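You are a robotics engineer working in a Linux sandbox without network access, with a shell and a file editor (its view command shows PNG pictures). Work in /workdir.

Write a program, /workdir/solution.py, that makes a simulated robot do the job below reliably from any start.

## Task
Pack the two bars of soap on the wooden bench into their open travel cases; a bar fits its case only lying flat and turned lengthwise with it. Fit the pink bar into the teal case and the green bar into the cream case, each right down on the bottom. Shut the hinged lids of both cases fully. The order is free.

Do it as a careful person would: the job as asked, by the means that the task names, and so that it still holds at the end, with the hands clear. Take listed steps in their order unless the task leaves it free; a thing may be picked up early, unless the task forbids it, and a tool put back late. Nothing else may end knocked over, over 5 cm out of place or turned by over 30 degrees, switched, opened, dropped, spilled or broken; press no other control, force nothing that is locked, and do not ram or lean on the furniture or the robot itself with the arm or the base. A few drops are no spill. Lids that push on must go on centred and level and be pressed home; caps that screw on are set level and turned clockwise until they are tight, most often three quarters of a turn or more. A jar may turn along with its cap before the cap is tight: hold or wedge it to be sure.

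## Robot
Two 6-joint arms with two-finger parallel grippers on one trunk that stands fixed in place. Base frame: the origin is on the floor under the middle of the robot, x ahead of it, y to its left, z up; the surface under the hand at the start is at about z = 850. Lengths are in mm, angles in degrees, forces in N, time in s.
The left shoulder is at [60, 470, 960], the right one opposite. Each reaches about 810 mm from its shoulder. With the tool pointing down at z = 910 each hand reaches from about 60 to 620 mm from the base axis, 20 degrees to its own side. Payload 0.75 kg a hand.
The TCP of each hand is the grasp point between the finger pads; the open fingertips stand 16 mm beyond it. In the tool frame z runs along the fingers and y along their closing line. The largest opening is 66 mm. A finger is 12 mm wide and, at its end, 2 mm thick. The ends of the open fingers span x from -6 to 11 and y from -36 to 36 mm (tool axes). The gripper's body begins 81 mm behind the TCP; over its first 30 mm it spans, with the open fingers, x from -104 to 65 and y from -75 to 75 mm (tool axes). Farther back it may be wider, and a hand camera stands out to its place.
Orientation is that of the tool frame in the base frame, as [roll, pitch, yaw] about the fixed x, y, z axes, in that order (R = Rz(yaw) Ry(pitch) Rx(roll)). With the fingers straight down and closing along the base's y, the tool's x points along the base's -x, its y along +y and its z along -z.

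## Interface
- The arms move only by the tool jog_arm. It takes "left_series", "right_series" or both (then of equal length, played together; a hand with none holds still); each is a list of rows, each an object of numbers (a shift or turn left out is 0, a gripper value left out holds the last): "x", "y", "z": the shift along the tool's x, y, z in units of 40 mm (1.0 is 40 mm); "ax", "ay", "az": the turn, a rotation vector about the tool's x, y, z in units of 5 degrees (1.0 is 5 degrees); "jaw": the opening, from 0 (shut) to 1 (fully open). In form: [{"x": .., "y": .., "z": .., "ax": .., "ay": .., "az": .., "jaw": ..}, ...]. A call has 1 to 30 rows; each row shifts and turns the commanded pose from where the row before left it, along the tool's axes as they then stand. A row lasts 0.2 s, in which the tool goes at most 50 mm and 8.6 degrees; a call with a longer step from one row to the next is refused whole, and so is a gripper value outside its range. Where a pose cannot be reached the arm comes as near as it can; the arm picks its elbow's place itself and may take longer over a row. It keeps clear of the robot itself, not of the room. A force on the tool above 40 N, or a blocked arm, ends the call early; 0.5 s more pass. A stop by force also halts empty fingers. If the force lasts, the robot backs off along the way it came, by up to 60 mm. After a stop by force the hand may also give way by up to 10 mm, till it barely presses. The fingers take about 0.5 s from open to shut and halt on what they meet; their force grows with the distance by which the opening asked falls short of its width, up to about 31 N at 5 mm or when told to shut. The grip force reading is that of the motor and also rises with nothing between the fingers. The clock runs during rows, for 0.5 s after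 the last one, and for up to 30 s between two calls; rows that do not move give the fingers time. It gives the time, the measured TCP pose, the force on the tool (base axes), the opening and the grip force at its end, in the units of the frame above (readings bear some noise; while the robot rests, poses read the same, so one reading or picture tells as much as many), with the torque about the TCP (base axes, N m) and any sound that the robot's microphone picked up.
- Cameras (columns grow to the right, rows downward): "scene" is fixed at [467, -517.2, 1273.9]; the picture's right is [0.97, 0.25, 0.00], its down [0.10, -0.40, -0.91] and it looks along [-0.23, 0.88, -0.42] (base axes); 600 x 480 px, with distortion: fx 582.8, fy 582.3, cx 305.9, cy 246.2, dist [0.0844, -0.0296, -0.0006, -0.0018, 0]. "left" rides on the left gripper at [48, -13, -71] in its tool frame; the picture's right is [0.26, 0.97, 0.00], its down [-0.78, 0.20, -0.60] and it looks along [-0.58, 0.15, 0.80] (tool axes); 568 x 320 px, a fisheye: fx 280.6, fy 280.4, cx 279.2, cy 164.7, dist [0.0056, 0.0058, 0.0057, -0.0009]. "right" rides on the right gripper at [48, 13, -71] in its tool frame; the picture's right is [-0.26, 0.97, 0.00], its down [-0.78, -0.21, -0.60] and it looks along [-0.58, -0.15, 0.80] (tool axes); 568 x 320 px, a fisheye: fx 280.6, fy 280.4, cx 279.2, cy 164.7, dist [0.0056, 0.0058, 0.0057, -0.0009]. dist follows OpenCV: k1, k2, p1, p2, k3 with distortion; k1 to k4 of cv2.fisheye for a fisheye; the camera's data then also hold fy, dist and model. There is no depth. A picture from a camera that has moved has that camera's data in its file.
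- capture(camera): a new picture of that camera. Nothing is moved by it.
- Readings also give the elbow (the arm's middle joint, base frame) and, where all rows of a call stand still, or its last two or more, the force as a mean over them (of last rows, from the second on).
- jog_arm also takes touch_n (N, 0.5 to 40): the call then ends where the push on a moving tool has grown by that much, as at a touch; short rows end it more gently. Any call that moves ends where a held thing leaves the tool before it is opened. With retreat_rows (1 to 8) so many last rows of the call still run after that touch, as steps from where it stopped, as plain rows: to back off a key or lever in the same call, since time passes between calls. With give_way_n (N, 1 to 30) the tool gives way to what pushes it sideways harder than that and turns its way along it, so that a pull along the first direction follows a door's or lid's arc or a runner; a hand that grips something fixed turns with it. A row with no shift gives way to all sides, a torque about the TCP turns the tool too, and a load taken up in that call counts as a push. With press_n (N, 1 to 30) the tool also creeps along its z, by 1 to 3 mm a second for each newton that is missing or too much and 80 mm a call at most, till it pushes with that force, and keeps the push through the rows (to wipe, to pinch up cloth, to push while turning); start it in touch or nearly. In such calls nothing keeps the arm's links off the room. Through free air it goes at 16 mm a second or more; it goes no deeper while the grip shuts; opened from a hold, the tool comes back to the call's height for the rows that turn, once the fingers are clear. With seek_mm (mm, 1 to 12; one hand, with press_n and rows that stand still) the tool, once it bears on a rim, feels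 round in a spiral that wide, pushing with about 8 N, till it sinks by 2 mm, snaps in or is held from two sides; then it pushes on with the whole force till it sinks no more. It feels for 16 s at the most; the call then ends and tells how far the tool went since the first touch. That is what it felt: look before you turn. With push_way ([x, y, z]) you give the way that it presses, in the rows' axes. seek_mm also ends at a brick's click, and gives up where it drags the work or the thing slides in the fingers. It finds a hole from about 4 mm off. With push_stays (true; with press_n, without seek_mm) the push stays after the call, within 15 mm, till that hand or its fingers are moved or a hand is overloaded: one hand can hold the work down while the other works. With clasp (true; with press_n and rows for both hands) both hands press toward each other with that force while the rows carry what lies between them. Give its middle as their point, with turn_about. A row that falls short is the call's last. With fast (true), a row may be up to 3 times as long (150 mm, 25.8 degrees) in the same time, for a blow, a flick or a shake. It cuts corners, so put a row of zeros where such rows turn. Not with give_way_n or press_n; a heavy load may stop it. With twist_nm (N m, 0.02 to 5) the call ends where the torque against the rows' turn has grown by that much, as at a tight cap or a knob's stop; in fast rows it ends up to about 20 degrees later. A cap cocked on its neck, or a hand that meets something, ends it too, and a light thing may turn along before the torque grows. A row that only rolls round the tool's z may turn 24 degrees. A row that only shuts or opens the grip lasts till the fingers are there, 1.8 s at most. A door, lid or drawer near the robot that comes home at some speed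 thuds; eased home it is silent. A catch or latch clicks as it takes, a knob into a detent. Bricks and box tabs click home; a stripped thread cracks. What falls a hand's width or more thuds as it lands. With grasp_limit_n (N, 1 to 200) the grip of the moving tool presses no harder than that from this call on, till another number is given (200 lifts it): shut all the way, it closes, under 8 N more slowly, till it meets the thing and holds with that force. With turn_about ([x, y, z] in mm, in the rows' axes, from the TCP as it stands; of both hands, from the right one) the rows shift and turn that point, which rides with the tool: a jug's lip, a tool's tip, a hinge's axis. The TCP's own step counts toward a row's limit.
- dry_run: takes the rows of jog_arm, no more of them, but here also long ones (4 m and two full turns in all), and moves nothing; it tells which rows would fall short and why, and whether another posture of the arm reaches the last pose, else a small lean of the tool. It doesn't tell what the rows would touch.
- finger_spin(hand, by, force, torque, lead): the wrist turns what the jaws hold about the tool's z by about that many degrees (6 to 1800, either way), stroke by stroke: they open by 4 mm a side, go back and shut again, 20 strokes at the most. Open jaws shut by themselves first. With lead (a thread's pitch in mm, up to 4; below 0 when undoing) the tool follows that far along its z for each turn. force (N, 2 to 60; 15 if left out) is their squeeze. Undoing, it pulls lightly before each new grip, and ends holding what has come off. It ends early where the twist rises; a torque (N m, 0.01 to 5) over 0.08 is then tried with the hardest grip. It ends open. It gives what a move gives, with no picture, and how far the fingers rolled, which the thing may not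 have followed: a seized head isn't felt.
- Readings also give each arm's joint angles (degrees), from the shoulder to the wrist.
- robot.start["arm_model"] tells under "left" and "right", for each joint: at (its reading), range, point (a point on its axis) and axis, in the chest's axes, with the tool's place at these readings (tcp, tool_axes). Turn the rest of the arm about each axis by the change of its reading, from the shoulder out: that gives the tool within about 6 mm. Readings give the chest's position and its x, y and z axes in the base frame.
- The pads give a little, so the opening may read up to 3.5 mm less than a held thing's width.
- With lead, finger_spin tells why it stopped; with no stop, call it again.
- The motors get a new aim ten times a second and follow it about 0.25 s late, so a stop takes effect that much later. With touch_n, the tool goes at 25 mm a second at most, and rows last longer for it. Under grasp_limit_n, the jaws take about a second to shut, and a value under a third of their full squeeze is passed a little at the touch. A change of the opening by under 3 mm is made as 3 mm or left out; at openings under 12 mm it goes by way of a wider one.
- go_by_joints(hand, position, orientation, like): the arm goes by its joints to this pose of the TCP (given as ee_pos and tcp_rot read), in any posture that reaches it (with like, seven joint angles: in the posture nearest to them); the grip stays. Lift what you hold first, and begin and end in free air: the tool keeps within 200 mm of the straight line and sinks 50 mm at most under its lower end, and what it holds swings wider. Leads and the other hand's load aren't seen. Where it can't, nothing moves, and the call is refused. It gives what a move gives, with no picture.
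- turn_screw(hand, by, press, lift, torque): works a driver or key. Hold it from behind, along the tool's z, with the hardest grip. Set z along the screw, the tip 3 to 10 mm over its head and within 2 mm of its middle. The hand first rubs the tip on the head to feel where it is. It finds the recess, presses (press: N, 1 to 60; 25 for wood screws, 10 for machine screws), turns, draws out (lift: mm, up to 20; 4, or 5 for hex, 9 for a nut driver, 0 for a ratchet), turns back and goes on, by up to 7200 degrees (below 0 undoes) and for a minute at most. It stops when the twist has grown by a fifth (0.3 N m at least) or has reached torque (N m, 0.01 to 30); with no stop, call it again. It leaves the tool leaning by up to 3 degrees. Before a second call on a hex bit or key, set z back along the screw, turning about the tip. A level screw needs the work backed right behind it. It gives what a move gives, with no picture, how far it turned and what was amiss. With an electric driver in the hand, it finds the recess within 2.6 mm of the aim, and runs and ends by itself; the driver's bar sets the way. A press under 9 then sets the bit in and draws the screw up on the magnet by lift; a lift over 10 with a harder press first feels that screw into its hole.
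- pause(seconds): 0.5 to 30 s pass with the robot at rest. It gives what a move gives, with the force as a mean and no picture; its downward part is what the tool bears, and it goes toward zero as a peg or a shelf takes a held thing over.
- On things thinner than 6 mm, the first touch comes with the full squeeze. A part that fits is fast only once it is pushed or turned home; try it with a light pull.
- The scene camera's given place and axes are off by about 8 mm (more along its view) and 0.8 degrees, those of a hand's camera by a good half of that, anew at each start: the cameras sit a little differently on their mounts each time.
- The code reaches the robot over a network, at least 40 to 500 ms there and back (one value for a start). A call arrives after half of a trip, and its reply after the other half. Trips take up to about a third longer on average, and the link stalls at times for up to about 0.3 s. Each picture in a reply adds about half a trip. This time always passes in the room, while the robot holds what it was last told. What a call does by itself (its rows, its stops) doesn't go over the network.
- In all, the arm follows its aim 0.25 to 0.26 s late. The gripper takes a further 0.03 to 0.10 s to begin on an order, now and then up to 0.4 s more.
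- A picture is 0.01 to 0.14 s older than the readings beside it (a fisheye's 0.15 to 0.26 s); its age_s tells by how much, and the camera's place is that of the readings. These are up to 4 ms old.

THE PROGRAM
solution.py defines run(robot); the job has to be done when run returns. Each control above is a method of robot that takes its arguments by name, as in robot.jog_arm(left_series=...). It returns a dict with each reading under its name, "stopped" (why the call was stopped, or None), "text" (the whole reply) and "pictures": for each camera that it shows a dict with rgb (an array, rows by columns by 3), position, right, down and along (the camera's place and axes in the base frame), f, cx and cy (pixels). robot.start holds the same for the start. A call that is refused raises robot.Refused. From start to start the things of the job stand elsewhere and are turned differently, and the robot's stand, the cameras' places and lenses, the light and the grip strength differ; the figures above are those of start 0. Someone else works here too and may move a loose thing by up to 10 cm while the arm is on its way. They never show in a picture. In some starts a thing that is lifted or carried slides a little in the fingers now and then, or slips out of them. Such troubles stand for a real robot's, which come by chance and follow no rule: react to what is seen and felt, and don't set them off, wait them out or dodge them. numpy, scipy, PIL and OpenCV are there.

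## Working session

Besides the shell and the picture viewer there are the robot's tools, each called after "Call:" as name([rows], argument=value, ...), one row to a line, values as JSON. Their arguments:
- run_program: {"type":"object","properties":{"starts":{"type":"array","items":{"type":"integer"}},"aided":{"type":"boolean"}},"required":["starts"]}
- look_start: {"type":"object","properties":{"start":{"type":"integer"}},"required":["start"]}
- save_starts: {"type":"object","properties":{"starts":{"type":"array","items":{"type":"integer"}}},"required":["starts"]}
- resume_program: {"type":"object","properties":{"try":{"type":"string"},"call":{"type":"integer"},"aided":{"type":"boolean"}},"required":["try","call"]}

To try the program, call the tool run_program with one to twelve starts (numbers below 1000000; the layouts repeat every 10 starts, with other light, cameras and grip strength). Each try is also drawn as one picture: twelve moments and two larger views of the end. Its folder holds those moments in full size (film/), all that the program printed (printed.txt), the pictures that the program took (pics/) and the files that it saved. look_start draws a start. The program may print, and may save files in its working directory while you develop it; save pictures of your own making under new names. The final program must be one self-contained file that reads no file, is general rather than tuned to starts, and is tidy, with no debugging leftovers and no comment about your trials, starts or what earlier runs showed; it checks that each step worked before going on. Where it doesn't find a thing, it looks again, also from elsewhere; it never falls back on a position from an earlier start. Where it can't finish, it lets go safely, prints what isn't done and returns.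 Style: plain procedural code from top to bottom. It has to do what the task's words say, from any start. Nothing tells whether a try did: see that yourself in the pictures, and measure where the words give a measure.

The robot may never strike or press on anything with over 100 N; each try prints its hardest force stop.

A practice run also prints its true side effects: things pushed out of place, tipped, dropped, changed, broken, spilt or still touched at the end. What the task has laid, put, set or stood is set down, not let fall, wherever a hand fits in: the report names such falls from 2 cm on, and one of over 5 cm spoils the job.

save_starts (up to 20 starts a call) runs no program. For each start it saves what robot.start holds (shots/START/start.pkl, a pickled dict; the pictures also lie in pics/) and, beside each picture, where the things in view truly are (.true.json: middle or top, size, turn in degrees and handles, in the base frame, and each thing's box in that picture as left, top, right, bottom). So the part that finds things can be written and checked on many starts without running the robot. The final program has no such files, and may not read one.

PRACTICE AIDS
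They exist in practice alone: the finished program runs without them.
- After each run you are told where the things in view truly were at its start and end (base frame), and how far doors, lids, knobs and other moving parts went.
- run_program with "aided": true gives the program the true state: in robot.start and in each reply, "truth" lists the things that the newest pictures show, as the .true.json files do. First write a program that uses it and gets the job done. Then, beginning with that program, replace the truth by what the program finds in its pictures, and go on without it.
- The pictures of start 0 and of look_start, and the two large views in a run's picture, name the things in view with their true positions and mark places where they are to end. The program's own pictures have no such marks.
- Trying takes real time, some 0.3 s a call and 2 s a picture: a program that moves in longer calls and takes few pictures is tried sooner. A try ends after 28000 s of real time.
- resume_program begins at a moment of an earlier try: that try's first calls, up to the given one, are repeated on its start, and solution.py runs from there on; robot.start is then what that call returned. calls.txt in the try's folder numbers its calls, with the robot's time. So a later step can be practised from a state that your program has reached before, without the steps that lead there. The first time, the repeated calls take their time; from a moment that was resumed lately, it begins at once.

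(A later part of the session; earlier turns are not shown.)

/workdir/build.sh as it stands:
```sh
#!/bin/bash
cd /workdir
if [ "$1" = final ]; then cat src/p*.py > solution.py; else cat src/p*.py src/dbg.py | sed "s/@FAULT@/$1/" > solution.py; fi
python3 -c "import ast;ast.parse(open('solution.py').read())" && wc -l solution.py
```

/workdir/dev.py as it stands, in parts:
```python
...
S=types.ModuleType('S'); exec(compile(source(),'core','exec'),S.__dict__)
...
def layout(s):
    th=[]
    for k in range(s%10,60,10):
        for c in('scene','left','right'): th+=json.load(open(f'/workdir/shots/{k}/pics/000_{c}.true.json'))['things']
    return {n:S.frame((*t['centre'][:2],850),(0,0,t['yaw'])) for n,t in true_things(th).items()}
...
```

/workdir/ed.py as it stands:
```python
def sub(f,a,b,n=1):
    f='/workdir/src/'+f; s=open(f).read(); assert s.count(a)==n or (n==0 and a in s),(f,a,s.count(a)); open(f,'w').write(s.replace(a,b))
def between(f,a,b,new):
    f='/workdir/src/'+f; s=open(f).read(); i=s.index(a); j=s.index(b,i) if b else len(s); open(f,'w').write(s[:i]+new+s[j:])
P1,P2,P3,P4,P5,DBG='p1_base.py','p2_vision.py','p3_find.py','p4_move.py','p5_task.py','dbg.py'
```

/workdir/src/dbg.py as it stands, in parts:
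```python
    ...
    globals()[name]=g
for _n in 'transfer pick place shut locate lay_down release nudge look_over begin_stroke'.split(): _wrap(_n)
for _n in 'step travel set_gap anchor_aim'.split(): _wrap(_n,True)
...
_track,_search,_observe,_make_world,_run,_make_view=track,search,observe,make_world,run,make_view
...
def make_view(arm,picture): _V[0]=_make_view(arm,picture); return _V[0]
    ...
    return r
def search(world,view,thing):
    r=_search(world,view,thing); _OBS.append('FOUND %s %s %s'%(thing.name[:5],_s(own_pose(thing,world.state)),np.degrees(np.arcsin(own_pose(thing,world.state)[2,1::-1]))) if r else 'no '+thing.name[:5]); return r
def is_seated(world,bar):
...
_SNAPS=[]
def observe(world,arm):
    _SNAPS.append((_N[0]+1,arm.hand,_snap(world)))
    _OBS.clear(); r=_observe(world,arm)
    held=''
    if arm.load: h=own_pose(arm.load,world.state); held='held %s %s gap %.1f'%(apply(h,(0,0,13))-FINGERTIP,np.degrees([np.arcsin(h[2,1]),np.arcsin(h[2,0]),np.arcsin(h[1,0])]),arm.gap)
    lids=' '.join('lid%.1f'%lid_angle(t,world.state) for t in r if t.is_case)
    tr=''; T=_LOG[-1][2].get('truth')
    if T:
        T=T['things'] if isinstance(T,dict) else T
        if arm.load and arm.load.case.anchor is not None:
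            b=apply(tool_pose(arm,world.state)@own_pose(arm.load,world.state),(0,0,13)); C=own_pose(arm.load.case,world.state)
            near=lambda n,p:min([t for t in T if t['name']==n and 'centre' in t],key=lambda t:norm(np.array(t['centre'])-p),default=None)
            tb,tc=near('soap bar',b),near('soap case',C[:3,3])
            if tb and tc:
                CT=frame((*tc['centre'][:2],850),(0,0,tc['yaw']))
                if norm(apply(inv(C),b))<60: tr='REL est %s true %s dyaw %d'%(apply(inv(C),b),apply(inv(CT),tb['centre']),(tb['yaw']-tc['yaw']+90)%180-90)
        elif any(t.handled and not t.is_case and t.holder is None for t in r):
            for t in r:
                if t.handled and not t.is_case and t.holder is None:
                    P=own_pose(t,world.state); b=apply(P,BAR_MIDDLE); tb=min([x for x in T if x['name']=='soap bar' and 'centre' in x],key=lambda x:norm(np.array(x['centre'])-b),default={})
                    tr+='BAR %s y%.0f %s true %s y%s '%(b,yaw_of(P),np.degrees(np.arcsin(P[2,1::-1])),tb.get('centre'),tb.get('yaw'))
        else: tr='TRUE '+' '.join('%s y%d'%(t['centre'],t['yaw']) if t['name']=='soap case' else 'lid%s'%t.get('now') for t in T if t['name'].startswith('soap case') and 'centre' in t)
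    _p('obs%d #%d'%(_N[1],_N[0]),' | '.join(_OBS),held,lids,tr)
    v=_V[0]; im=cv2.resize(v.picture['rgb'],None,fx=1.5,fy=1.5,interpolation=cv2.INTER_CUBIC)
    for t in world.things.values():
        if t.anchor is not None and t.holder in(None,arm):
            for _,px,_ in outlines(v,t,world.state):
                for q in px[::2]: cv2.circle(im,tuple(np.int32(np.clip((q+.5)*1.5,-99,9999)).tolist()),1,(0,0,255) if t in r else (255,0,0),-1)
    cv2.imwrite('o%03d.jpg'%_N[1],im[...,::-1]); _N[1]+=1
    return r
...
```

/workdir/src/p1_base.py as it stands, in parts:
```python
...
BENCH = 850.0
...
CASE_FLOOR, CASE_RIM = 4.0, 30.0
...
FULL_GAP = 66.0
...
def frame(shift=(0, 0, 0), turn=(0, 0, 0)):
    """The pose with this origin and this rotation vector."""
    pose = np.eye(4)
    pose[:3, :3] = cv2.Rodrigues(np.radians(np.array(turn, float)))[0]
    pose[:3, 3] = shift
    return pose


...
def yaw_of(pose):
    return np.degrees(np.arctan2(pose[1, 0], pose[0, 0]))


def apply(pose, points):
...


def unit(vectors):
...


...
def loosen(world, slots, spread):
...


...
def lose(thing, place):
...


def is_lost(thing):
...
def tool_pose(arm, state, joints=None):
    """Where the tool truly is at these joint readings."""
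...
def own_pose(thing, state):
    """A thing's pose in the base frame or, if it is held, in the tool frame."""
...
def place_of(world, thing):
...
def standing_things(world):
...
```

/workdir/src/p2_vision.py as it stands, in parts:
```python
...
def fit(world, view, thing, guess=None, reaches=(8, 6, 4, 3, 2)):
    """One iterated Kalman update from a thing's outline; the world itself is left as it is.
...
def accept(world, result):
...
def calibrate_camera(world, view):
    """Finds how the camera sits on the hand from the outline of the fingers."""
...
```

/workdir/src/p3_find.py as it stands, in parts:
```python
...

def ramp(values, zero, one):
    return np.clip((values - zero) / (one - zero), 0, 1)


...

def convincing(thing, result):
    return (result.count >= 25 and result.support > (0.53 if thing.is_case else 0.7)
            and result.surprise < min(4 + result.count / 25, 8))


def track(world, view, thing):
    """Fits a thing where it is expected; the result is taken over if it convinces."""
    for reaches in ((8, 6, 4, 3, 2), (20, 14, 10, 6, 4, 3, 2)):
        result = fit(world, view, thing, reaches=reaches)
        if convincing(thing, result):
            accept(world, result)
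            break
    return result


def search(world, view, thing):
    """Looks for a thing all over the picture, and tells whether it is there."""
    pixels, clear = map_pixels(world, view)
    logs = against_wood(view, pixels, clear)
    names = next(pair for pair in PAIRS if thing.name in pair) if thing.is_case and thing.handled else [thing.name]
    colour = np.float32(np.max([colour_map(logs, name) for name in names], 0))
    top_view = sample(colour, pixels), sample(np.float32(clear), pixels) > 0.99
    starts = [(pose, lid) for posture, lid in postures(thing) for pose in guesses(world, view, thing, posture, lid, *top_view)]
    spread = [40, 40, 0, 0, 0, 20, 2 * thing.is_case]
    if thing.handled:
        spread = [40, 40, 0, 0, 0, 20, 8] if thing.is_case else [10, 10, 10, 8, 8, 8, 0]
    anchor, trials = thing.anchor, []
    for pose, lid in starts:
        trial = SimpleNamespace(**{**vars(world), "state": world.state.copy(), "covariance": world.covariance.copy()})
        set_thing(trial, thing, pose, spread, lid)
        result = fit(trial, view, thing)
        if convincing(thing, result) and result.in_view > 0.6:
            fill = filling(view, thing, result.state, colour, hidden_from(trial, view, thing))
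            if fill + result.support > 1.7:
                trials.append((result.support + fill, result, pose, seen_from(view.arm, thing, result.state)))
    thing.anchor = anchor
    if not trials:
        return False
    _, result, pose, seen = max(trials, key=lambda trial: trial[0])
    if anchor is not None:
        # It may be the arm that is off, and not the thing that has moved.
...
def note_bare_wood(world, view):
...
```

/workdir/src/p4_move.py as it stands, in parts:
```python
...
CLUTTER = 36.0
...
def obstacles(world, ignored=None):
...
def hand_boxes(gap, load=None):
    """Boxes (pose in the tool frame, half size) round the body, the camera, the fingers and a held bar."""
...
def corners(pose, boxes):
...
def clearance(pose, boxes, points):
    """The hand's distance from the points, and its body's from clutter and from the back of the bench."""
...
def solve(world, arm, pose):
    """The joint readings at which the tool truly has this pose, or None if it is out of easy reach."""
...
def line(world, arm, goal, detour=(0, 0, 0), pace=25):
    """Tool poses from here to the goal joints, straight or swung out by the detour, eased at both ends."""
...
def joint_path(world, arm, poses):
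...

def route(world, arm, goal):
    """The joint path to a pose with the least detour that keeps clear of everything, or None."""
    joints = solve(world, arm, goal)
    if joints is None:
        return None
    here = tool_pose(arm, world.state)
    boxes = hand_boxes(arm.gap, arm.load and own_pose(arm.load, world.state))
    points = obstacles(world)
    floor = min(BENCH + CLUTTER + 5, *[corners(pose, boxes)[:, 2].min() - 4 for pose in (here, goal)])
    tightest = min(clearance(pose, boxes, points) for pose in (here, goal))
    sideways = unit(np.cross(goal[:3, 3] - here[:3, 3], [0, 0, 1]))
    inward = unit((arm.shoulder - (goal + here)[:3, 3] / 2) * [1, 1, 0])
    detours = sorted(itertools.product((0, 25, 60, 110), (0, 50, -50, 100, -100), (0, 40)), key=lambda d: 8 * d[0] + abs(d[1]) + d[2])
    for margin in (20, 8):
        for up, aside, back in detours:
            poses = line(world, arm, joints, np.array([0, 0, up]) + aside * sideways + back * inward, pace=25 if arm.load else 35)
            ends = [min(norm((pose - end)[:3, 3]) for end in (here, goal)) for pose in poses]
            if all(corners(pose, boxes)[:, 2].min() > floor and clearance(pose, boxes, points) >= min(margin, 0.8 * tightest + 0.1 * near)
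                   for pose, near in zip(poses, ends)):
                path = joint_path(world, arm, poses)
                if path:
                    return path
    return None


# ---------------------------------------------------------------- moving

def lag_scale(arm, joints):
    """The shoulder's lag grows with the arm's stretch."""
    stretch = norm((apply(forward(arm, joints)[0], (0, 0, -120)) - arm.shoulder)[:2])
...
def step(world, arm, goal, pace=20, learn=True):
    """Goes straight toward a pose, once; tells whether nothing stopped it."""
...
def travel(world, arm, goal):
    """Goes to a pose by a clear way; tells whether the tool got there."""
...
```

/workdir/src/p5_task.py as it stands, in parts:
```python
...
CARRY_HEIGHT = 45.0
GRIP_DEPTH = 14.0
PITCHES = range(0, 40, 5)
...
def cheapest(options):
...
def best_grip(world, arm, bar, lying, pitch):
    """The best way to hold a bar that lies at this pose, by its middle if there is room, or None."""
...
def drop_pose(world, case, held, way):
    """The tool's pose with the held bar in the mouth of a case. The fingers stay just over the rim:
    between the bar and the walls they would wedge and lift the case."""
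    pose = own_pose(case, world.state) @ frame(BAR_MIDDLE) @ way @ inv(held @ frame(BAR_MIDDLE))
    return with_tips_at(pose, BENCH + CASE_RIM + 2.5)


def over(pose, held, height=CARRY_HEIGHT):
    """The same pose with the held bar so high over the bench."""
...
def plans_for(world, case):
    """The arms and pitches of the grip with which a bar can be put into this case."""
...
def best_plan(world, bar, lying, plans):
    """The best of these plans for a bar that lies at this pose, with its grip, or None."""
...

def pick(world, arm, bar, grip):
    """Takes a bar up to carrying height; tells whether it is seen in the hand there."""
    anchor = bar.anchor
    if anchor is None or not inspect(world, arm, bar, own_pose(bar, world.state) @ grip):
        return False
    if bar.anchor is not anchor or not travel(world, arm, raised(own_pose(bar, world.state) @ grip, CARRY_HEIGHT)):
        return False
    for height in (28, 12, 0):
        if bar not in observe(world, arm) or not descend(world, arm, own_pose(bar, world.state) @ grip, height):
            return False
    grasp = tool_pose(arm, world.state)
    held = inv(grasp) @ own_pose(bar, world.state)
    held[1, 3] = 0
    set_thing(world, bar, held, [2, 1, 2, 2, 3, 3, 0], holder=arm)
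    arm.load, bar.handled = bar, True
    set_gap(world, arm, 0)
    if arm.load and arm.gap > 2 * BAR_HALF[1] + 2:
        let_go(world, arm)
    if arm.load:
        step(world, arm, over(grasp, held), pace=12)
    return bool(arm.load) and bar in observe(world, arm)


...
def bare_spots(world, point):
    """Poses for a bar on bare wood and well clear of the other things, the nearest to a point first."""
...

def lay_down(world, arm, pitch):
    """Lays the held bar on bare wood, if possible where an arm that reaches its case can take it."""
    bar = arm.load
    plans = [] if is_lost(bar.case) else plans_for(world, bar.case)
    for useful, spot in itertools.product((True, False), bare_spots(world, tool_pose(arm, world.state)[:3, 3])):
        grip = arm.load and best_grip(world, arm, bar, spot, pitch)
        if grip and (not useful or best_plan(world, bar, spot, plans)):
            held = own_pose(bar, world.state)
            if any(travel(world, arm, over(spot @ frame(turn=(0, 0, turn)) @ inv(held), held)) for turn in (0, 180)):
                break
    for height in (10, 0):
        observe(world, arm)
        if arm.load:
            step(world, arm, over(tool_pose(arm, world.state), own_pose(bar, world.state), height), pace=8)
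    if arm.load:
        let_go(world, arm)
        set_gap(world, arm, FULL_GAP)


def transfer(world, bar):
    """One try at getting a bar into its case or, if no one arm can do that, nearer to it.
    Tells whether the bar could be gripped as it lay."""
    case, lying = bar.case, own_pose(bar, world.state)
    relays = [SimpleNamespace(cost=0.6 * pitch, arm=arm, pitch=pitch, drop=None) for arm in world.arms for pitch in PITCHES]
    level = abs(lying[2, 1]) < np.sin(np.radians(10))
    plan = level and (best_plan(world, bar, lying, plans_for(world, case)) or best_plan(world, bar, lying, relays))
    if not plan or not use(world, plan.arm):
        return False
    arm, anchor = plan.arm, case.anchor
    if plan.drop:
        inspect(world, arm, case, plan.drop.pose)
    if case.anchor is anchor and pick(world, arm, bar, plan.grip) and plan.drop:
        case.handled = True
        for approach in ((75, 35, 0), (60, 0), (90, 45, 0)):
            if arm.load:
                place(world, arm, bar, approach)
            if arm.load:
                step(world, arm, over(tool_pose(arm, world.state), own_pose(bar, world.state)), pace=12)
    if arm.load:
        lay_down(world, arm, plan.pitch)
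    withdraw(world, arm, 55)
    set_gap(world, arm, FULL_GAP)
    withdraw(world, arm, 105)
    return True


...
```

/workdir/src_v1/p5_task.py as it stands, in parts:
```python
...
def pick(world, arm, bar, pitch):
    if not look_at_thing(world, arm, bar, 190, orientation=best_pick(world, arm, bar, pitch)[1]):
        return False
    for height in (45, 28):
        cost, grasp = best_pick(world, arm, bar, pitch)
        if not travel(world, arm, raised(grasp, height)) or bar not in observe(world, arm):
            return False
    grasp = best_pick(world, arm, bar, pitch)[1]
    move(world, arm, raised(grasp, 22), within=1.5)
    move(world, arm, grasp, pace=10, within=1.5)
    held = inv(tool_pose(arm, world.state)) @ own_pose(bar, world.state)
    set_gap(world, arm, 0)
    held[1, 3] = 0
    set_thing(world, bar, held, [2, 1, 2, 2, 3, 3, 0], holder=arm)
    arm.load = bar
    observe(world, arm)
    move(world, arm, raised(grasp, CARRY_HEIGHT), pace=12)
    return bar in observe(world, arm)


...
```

View /workdir/pics/m.png

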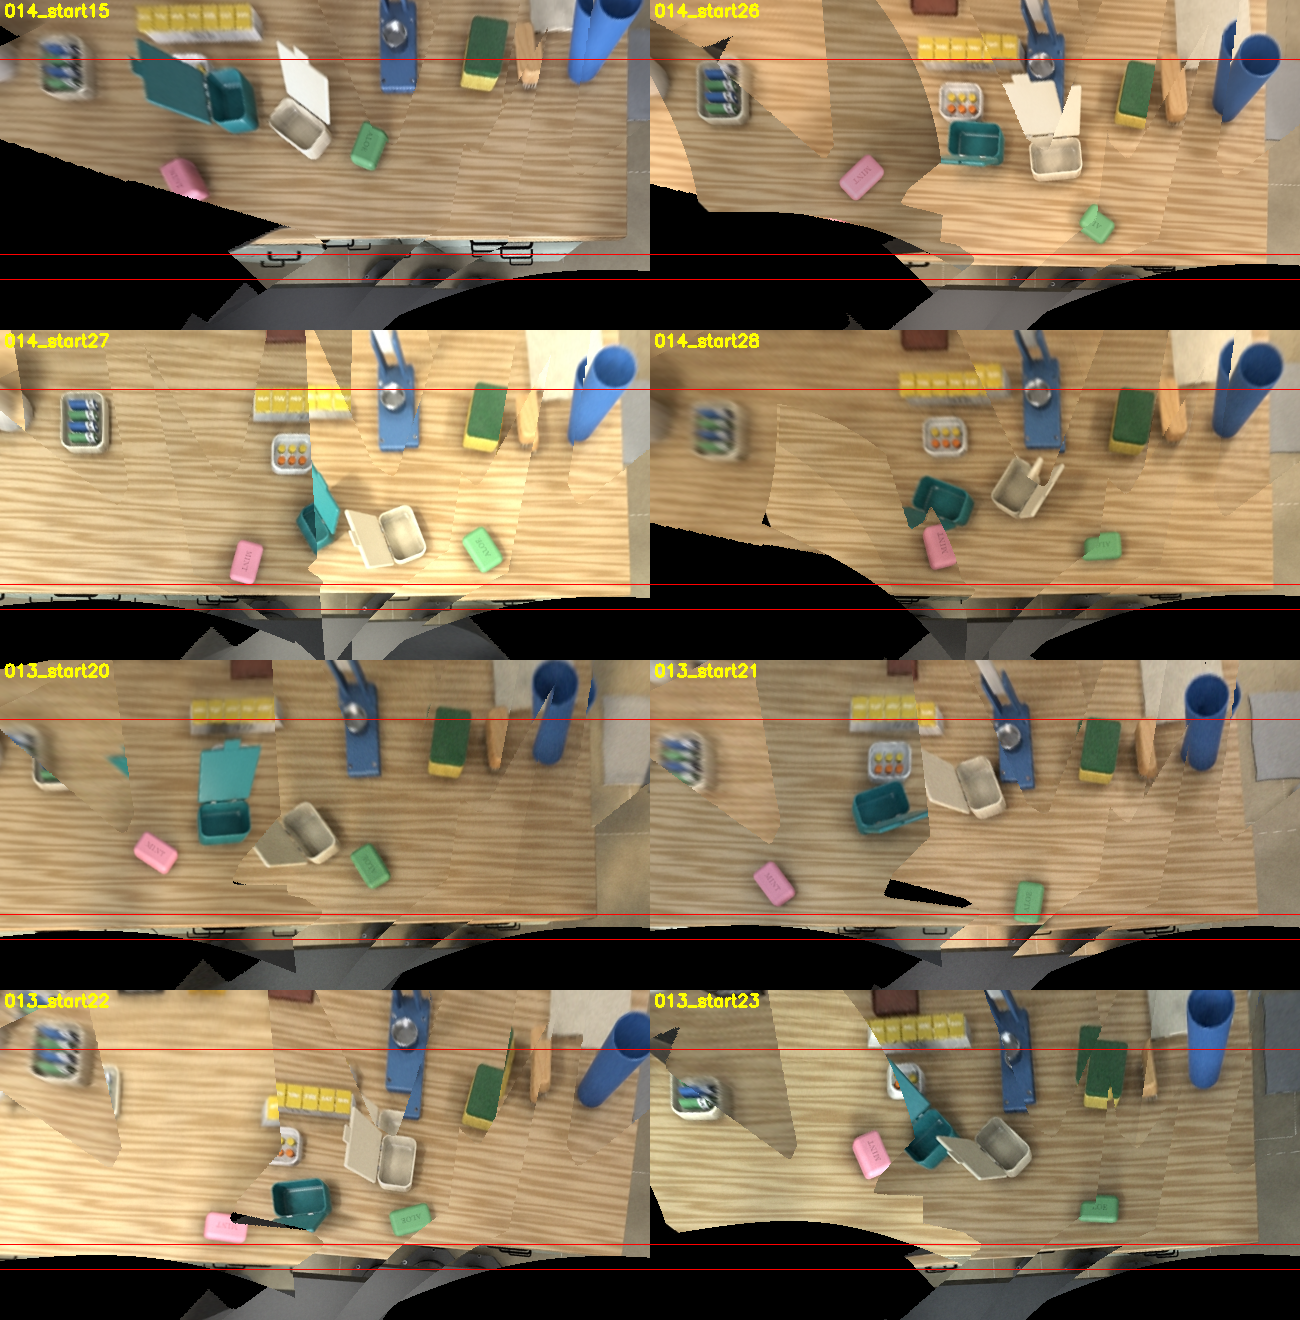

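```bash
cd /workdir && rm -rf src_v3 && cp -r src src_v3 && cat > e1.py <<'E'
from ed import *
between(P3,'def convincing(','def search(','''def convincing(thing, result):
    return (result.count >= 25 and result.support > (0.53 if thing.is_case else 0.7)
            and result.surprise < min(4 + result.count / 25, 10 * result.support - 2))


def trial_of(world):
    return SimpleNamespace(**{**vars(world), "state": world.state.copy(), "covariance": world.covariance.copy()})


def track(world, view, thing):
    """The best fit of a thing near where it is expected; in doubt it is also fitted as if it had been nudged."""
    results = [fit(world, view, thing)]
    if results[0].support < 0.8 or results[0].surprise > 4:
        results.append(fit(world, view, thing, reaches=WIDE_REACHES))
        if results[0].in_view > 0.6 and thing.holder is None:
            trial = trial_of(world)
            loosen(trial, thing.slots, [8, 8, 0, 0, 0, 5, 5 * thing.is_case])
            results.append(fit(trial, view, thing, reaches=WIDE_REACHES))
    scores = [convincing(thing, result) + result.support - 0.03 * result.surprise - doubt
              for result, doubt in zip(results, (0, 0.03, 0.1))]
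    return results[np.argmax(scores)]


''')
sub(P3,'''def search(world, view, thing):
    """Looks for a thing all over the picture, and tells whether it is there."""''','''def search(world, view, thing, least_support=0.0):
    """Looks for a thing all over the picture, and tells whether it is there."""''')
sub(P3,'''        trial = SimpleNamespace(**{**vars(world), "state": world.state.copy(), "covariance": world.covariance.copy()})
        set_thing''','''        trial = trial_of(world)
        set_thing''')
sub(P3,"if convincing(thing, result) and result.in_view > 0.6:\n            fill","if convincing(thing, result) and result.in_view > 0.6 and result.support > least_support:\n            fill")
between(P3,'def observe(',None,'''def follow(world, view, thing):
    """Updates a thing from a picture and tells whether it shows there.
    A thing that should be in plain view and is not is lost."""
    if thing.anchor is None:
        return is_lost(thing) and search(world, view, thing)
    if thing.holder is not None:
        loosen(world, thing.slots, [4, 0.5, 5, 1, 6, 1, 0])
    result = track(world, view, thing)
    found = convincing(thing, result)
    doubtful = result.support < 0.7 and result.in_view > 0.6 if found else result.in_view > 0.25
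    if doubtful and thing.holder is None and search(world, view, thing, found * (result.support + 0.1)):
        return True
    if found:
        accept(world, result)
    elif thing.holder is None and result.in_view > 0.7 and result.support < 0.4:
        lose(thing, place_of(world, thing))
    return found


def observe(world, arm):
    """Takes a picture, updates all that it shows, and returns the things that were seen."""
    view = make_view(arm, world.robot.capture(camera=arm.hand)["pictures"][arm.hand])
    if not arm.calibrated and arm.gap > FULL_GAP - 2:
        calibrate_camera(world, view)
    # What is harder to make out comes later, when more of what might mislead is accounted for.
    things = sorted(world.things.values(), key=lambda thing: (
        thing.holder is None, thing.anchor is None, thing.handled and not thing.is_case, "cream" in thing.name))
    seen = [thing for thing in things if follow(world, view, thing)]
    note_bare_wood(world, view)
    return seen
''')
sub(P3,'''def ramp(''','''WIDE_REACHES = (20, 14, 10, 6, 4, 3, 2)


def ramp(''')
sub(P5,'GRIP_DEPTH = 14.0','GRIP_DEPTH = 15.0')
sub(P5,'BENCH + CASE_RIM + 2.5)','BENCH + CASE_RIM + 2)')
sub(P5,'''def pick(world''','''def lift(world, arm):
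    """Takes the held bar up to carrying height, drawing it out sideways from under an open lid."""
    here, held = tool_pose(arm, world.state), own_pose(arm.load, world.state)
    boxes, points, options = hand_boxes(arm.gap, held), obstacles(world), []
    for far, heading in [(0, 0), *itertools.product((20, 40), range(0, 360, 45))]:
        goal = frame(apply(frame(turn=(0, 0, heading)), (far, 0, 0))) @ over(here, held)
        room = min(clearance(goal, boxes, points), 12) + min(clearance((here + goal) / 2, boxes, points), 6)
        options.append(SimpleNamespace(cost=np.inf if solve(world, arm, goal) is None else 0.1 * far - room, goal=goal))
    best = cheapest(options)
    return bool(best) and step(world, arm, best.goal, pace=12)


def pick(world''')
sub(P5,'''    grasp = tool_pose(arm, world.state)
    held = inv(grasp) @ own_pose(bar, world.state)
''','''    held = inv(tool_pose(arm, world.state)) @ own_pose(bar, world.state)
''')
sub(P5,'''    if arm.load:
        step(world, arm, over(grasp, held), pace=12)
    return bool(arm.load) and bar in observe(world, arm)''','''    return bool(arm.load) and lift(world, arm) and bar in observe(world, arm)''')
sub(P5,'''                step(world, arm, over(tool_pose(arm, world.state), own_pose(bar, world.state)), pace=12)''','''                lift(world, arm)''')
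between(P5,'def lay_down(','    for height in (10, 0):','''def lay_down(world, arm, pitch):
    """Lays the held bar on bare wood, if possible where an arm that reaches its case can take it."""
    bar, held = arm.load, own_pose(arm.load, world.state)
    plans = [] if is_lost(bar.case) else plans_for(world, bar.case)
    spots = bare_spots(world, tool_pose(arm, world.state)[:3, 3])
    spots = (spot for spot in spots if best_grip(world, arm, bar, spot, pitch))
    spots, handy = itertools.tee(spots)
    handy = (spot for spot in handy if best_plan(world, bar, spot, plans))
    for spot in itertools.chain(itertools.islice(handy, 5), itertools.islice(spots, 5)):
        goals = [over(spot @ frame(turn=(0, 0, turn)) @ inv(held), held) for turn in (0, 180)]
        if any(not arm.load or travel(world, arm, goal) for goal in goals):
            break
''')
between(P4,'def route(','# ---------------------------------------------------------------- moving','''def route(world, arm, goal):
    """The joint path to a pose with the least detour that keeps clear of everything, or None.
    A held bar stays as far from the bench's front edge as the things stand, in case it slips."""
    joints = solve(world, arm, goal)
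    if joints is None:
        return None
    here = tool_pose(arm, world.state)
    boxes, points = hand_boxes(arm.gap, arm.load and own_pose(arm.load, world.state)), obstacles(world)
    floor = min(BENCH + CLUTTER + 5, *[corners(pose, boxes)[:, 2].min() - 4 for pose in (here, goal)])
    front = min(here[0, 3], goal[0, 3], *[place_of(world, thing)[0] for thing in standing_things(world)]) - 10
    tightest = min(clearance(pose, boxes, points) for pose in (here, goal))
    sideways = unit(np.cross(goal[:3, 3] - here[:3, 3], [0, 0, 1]))
    inward = unit((arm.shoulder - (goal + here)[:3, 3] / 2) * [1, 1, 0])
    detours = sorted(itertools.product((0, 25, 60, 110), (0, 50, -50, 100, -100), (0, 40)), key=lambda d: 8 * d[0] + abs(d[1]) + d[2])
    for margin in (20, 8):
        for up, aside, back in detours:
            poses = line(world, arm, joints, np.array([0, 0, up]) + aside * sideways + back * inward, pace=25 if arm.load else 35)
            if arm.load and min(pose[0, 3] for pose in poses) < front:
                continue
            ends = [min(norm((pose - end)[:3, 3]) for end in (here, goal)) for pose in poses]
            if all(corners(pose, boxes)[:, 2].min() > floor and clearance(pose, boxes, points) >= min(margin, 0.8 * tightest + 0.1 * near)
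                   for pose, near in zip(poses, ends)):
                path = joint_path(world, arm, poses)
                if path:
                    return path
    return None


''')
sub(DBG,'''def search(world,view,thing):
    r=_search(world,view,thing);''','''def search(world,view,thing,*a):
    r=_search(world,view,thing,*a);''')
sub(DBG,"'transfer pick place shut","'transfer pick lift place shut")
E
python3 e1.py && ./build.sh && cat a11.py
```

```text
1441 solution.py
from dev import *
from functools import partial
for s in range(10):
    L=layout(s); w=true_world(s,L)
    for bn,cn in S.PAIRS:
        case=w.things[cn]; bar=w.things[bn]; t=time.time()
        p=S.best_plan(w,bar,L[bn],S.plans_for(w,case)); t1=time.time()
        bar.anchor=None; b=L[cn][:3,1]
        y=S.best_stroke(w,case,-b,partial(S.lid_stroke,w,case,80)); w.state[case.slots[6]]=80; z=S.best_stroke(w,case,-b,partial(S.lid_stroke,w,case,0))
        f=lambda y:'%s c%.0f tilt %.0f lean %.0f'%(y.arm.hand,y.cost,np.degrees(np.arccos(-y.orientation[2,2])),np.degrees(np.arcsin(y.orientation[:3,2]@b)))
        print(s,cn,p and (p.arm.hand,p.pitch,round(p.cost),int(np.round(np.degrees(np.arcsin(p.drop.way[2,0]))))),'%.1fs'%(t1-t),'|',y and f(y),'|',z and f(z),'%.1fs'%(time.time()-t1))
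        w.state[case.slots[6]]=0
case=w.things['teal case']; w.state[case.slots[6]]=125.3
for end in(80,0):
    print(np.array([S.apply(np.linalg.inv(L['teal case'])@p,S.FINGERTIP)[1:] for p in S.lid_stroke(w,case,end,S.facing(w.arms[0],L['teal case'][:3,3],0,0))]).T.round(0)); w.state[case.slots[6]]=80
```

```bash
cd /workdir && python3 -c "
from dev import *
for s in range(10):
    L=layout(s); print(s,*['%s %s y%4.0f |'%(n[:5],T[:2,3],S.yaw_of(T)) for n,T in L.items()], 'case-case %.0f'%np.linalg.norm((L['teal case']-L['cream case'])[:2,3]), 'bar-case %.0f %.0f'%(np.linalg.norm((L['teal case']-L['pink bar'])[:2,3]),np.linalg.norm((L['green bar']-L['cream case'])[:2,3])))
"; ./build.sh drop
```

```text
0 green [338. -53.] y  29 | pink  [371. 390.] y-125 | cream [401.  53.] y  32 | teal  [422. 261.] y -87 | case-case 209 bar-case 139 123
1 green [274. -66.] y -11 | pink  [308. 454.] y-143 | cream [494.  17.] y  18 | teal  [449. 254.] y 109 | case-case 241 bar-case 245 235
2 green [ 312. -135.] y 110 | pink  [294. 272.] y  84 | cream [ 415. -100.] y  -3 | teal  [331.  71.] y 102 | case-case 191 bar-case 204 109
3 green [ 303. -192.] y -97 | pink  [412. 328.] y  24 | cream [438. -16.] y  43 | teal  [462. 124.] y -50 | case-case 142 bar-case 210 222
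4 green [ 316. -129.] y  87 | pink  [346. 415.] y 139 | cream [391.   5.] y 179 | teal  [405. 205.] y 122 | case-case 200 bar-case 218 154
5 green [450. -44.] y 157 | pink  [390. 311.] y-154 | cream [481.  82.] y-129 | teal  [535. 209.] y   7 | case-case 138 bar-case 177 130
6 green [ 313. -197.] y  56 | pink  [345. 292.] y 134 | cream [ 433. -107.] y -83 | teal  [460.  42.] y  88 | case-case 151 bar-case 275 150
7 green [ 313. -262.] y  31 | pink  [291. 217.] y 166 | cream [ 337. -104.] y  21 | teal  [357.  74.] y-149 | case-case 179 bar-case 157 160
8 green [ 319. -208.] y  93 | pink  [316. 199.] y  12 | cream [436. -44.] y 147 | teal  [414.  97.] y  68 | case-case 143 bar-case 141 201
9 green [ 254. -260.] y -78 | pink  [269. 244.] y  -8 | cream [ 351. -136.] y  99 | teal  [410.  27.] y   3 | case-case 173 bar-case 259 157
1441 solution.py
```

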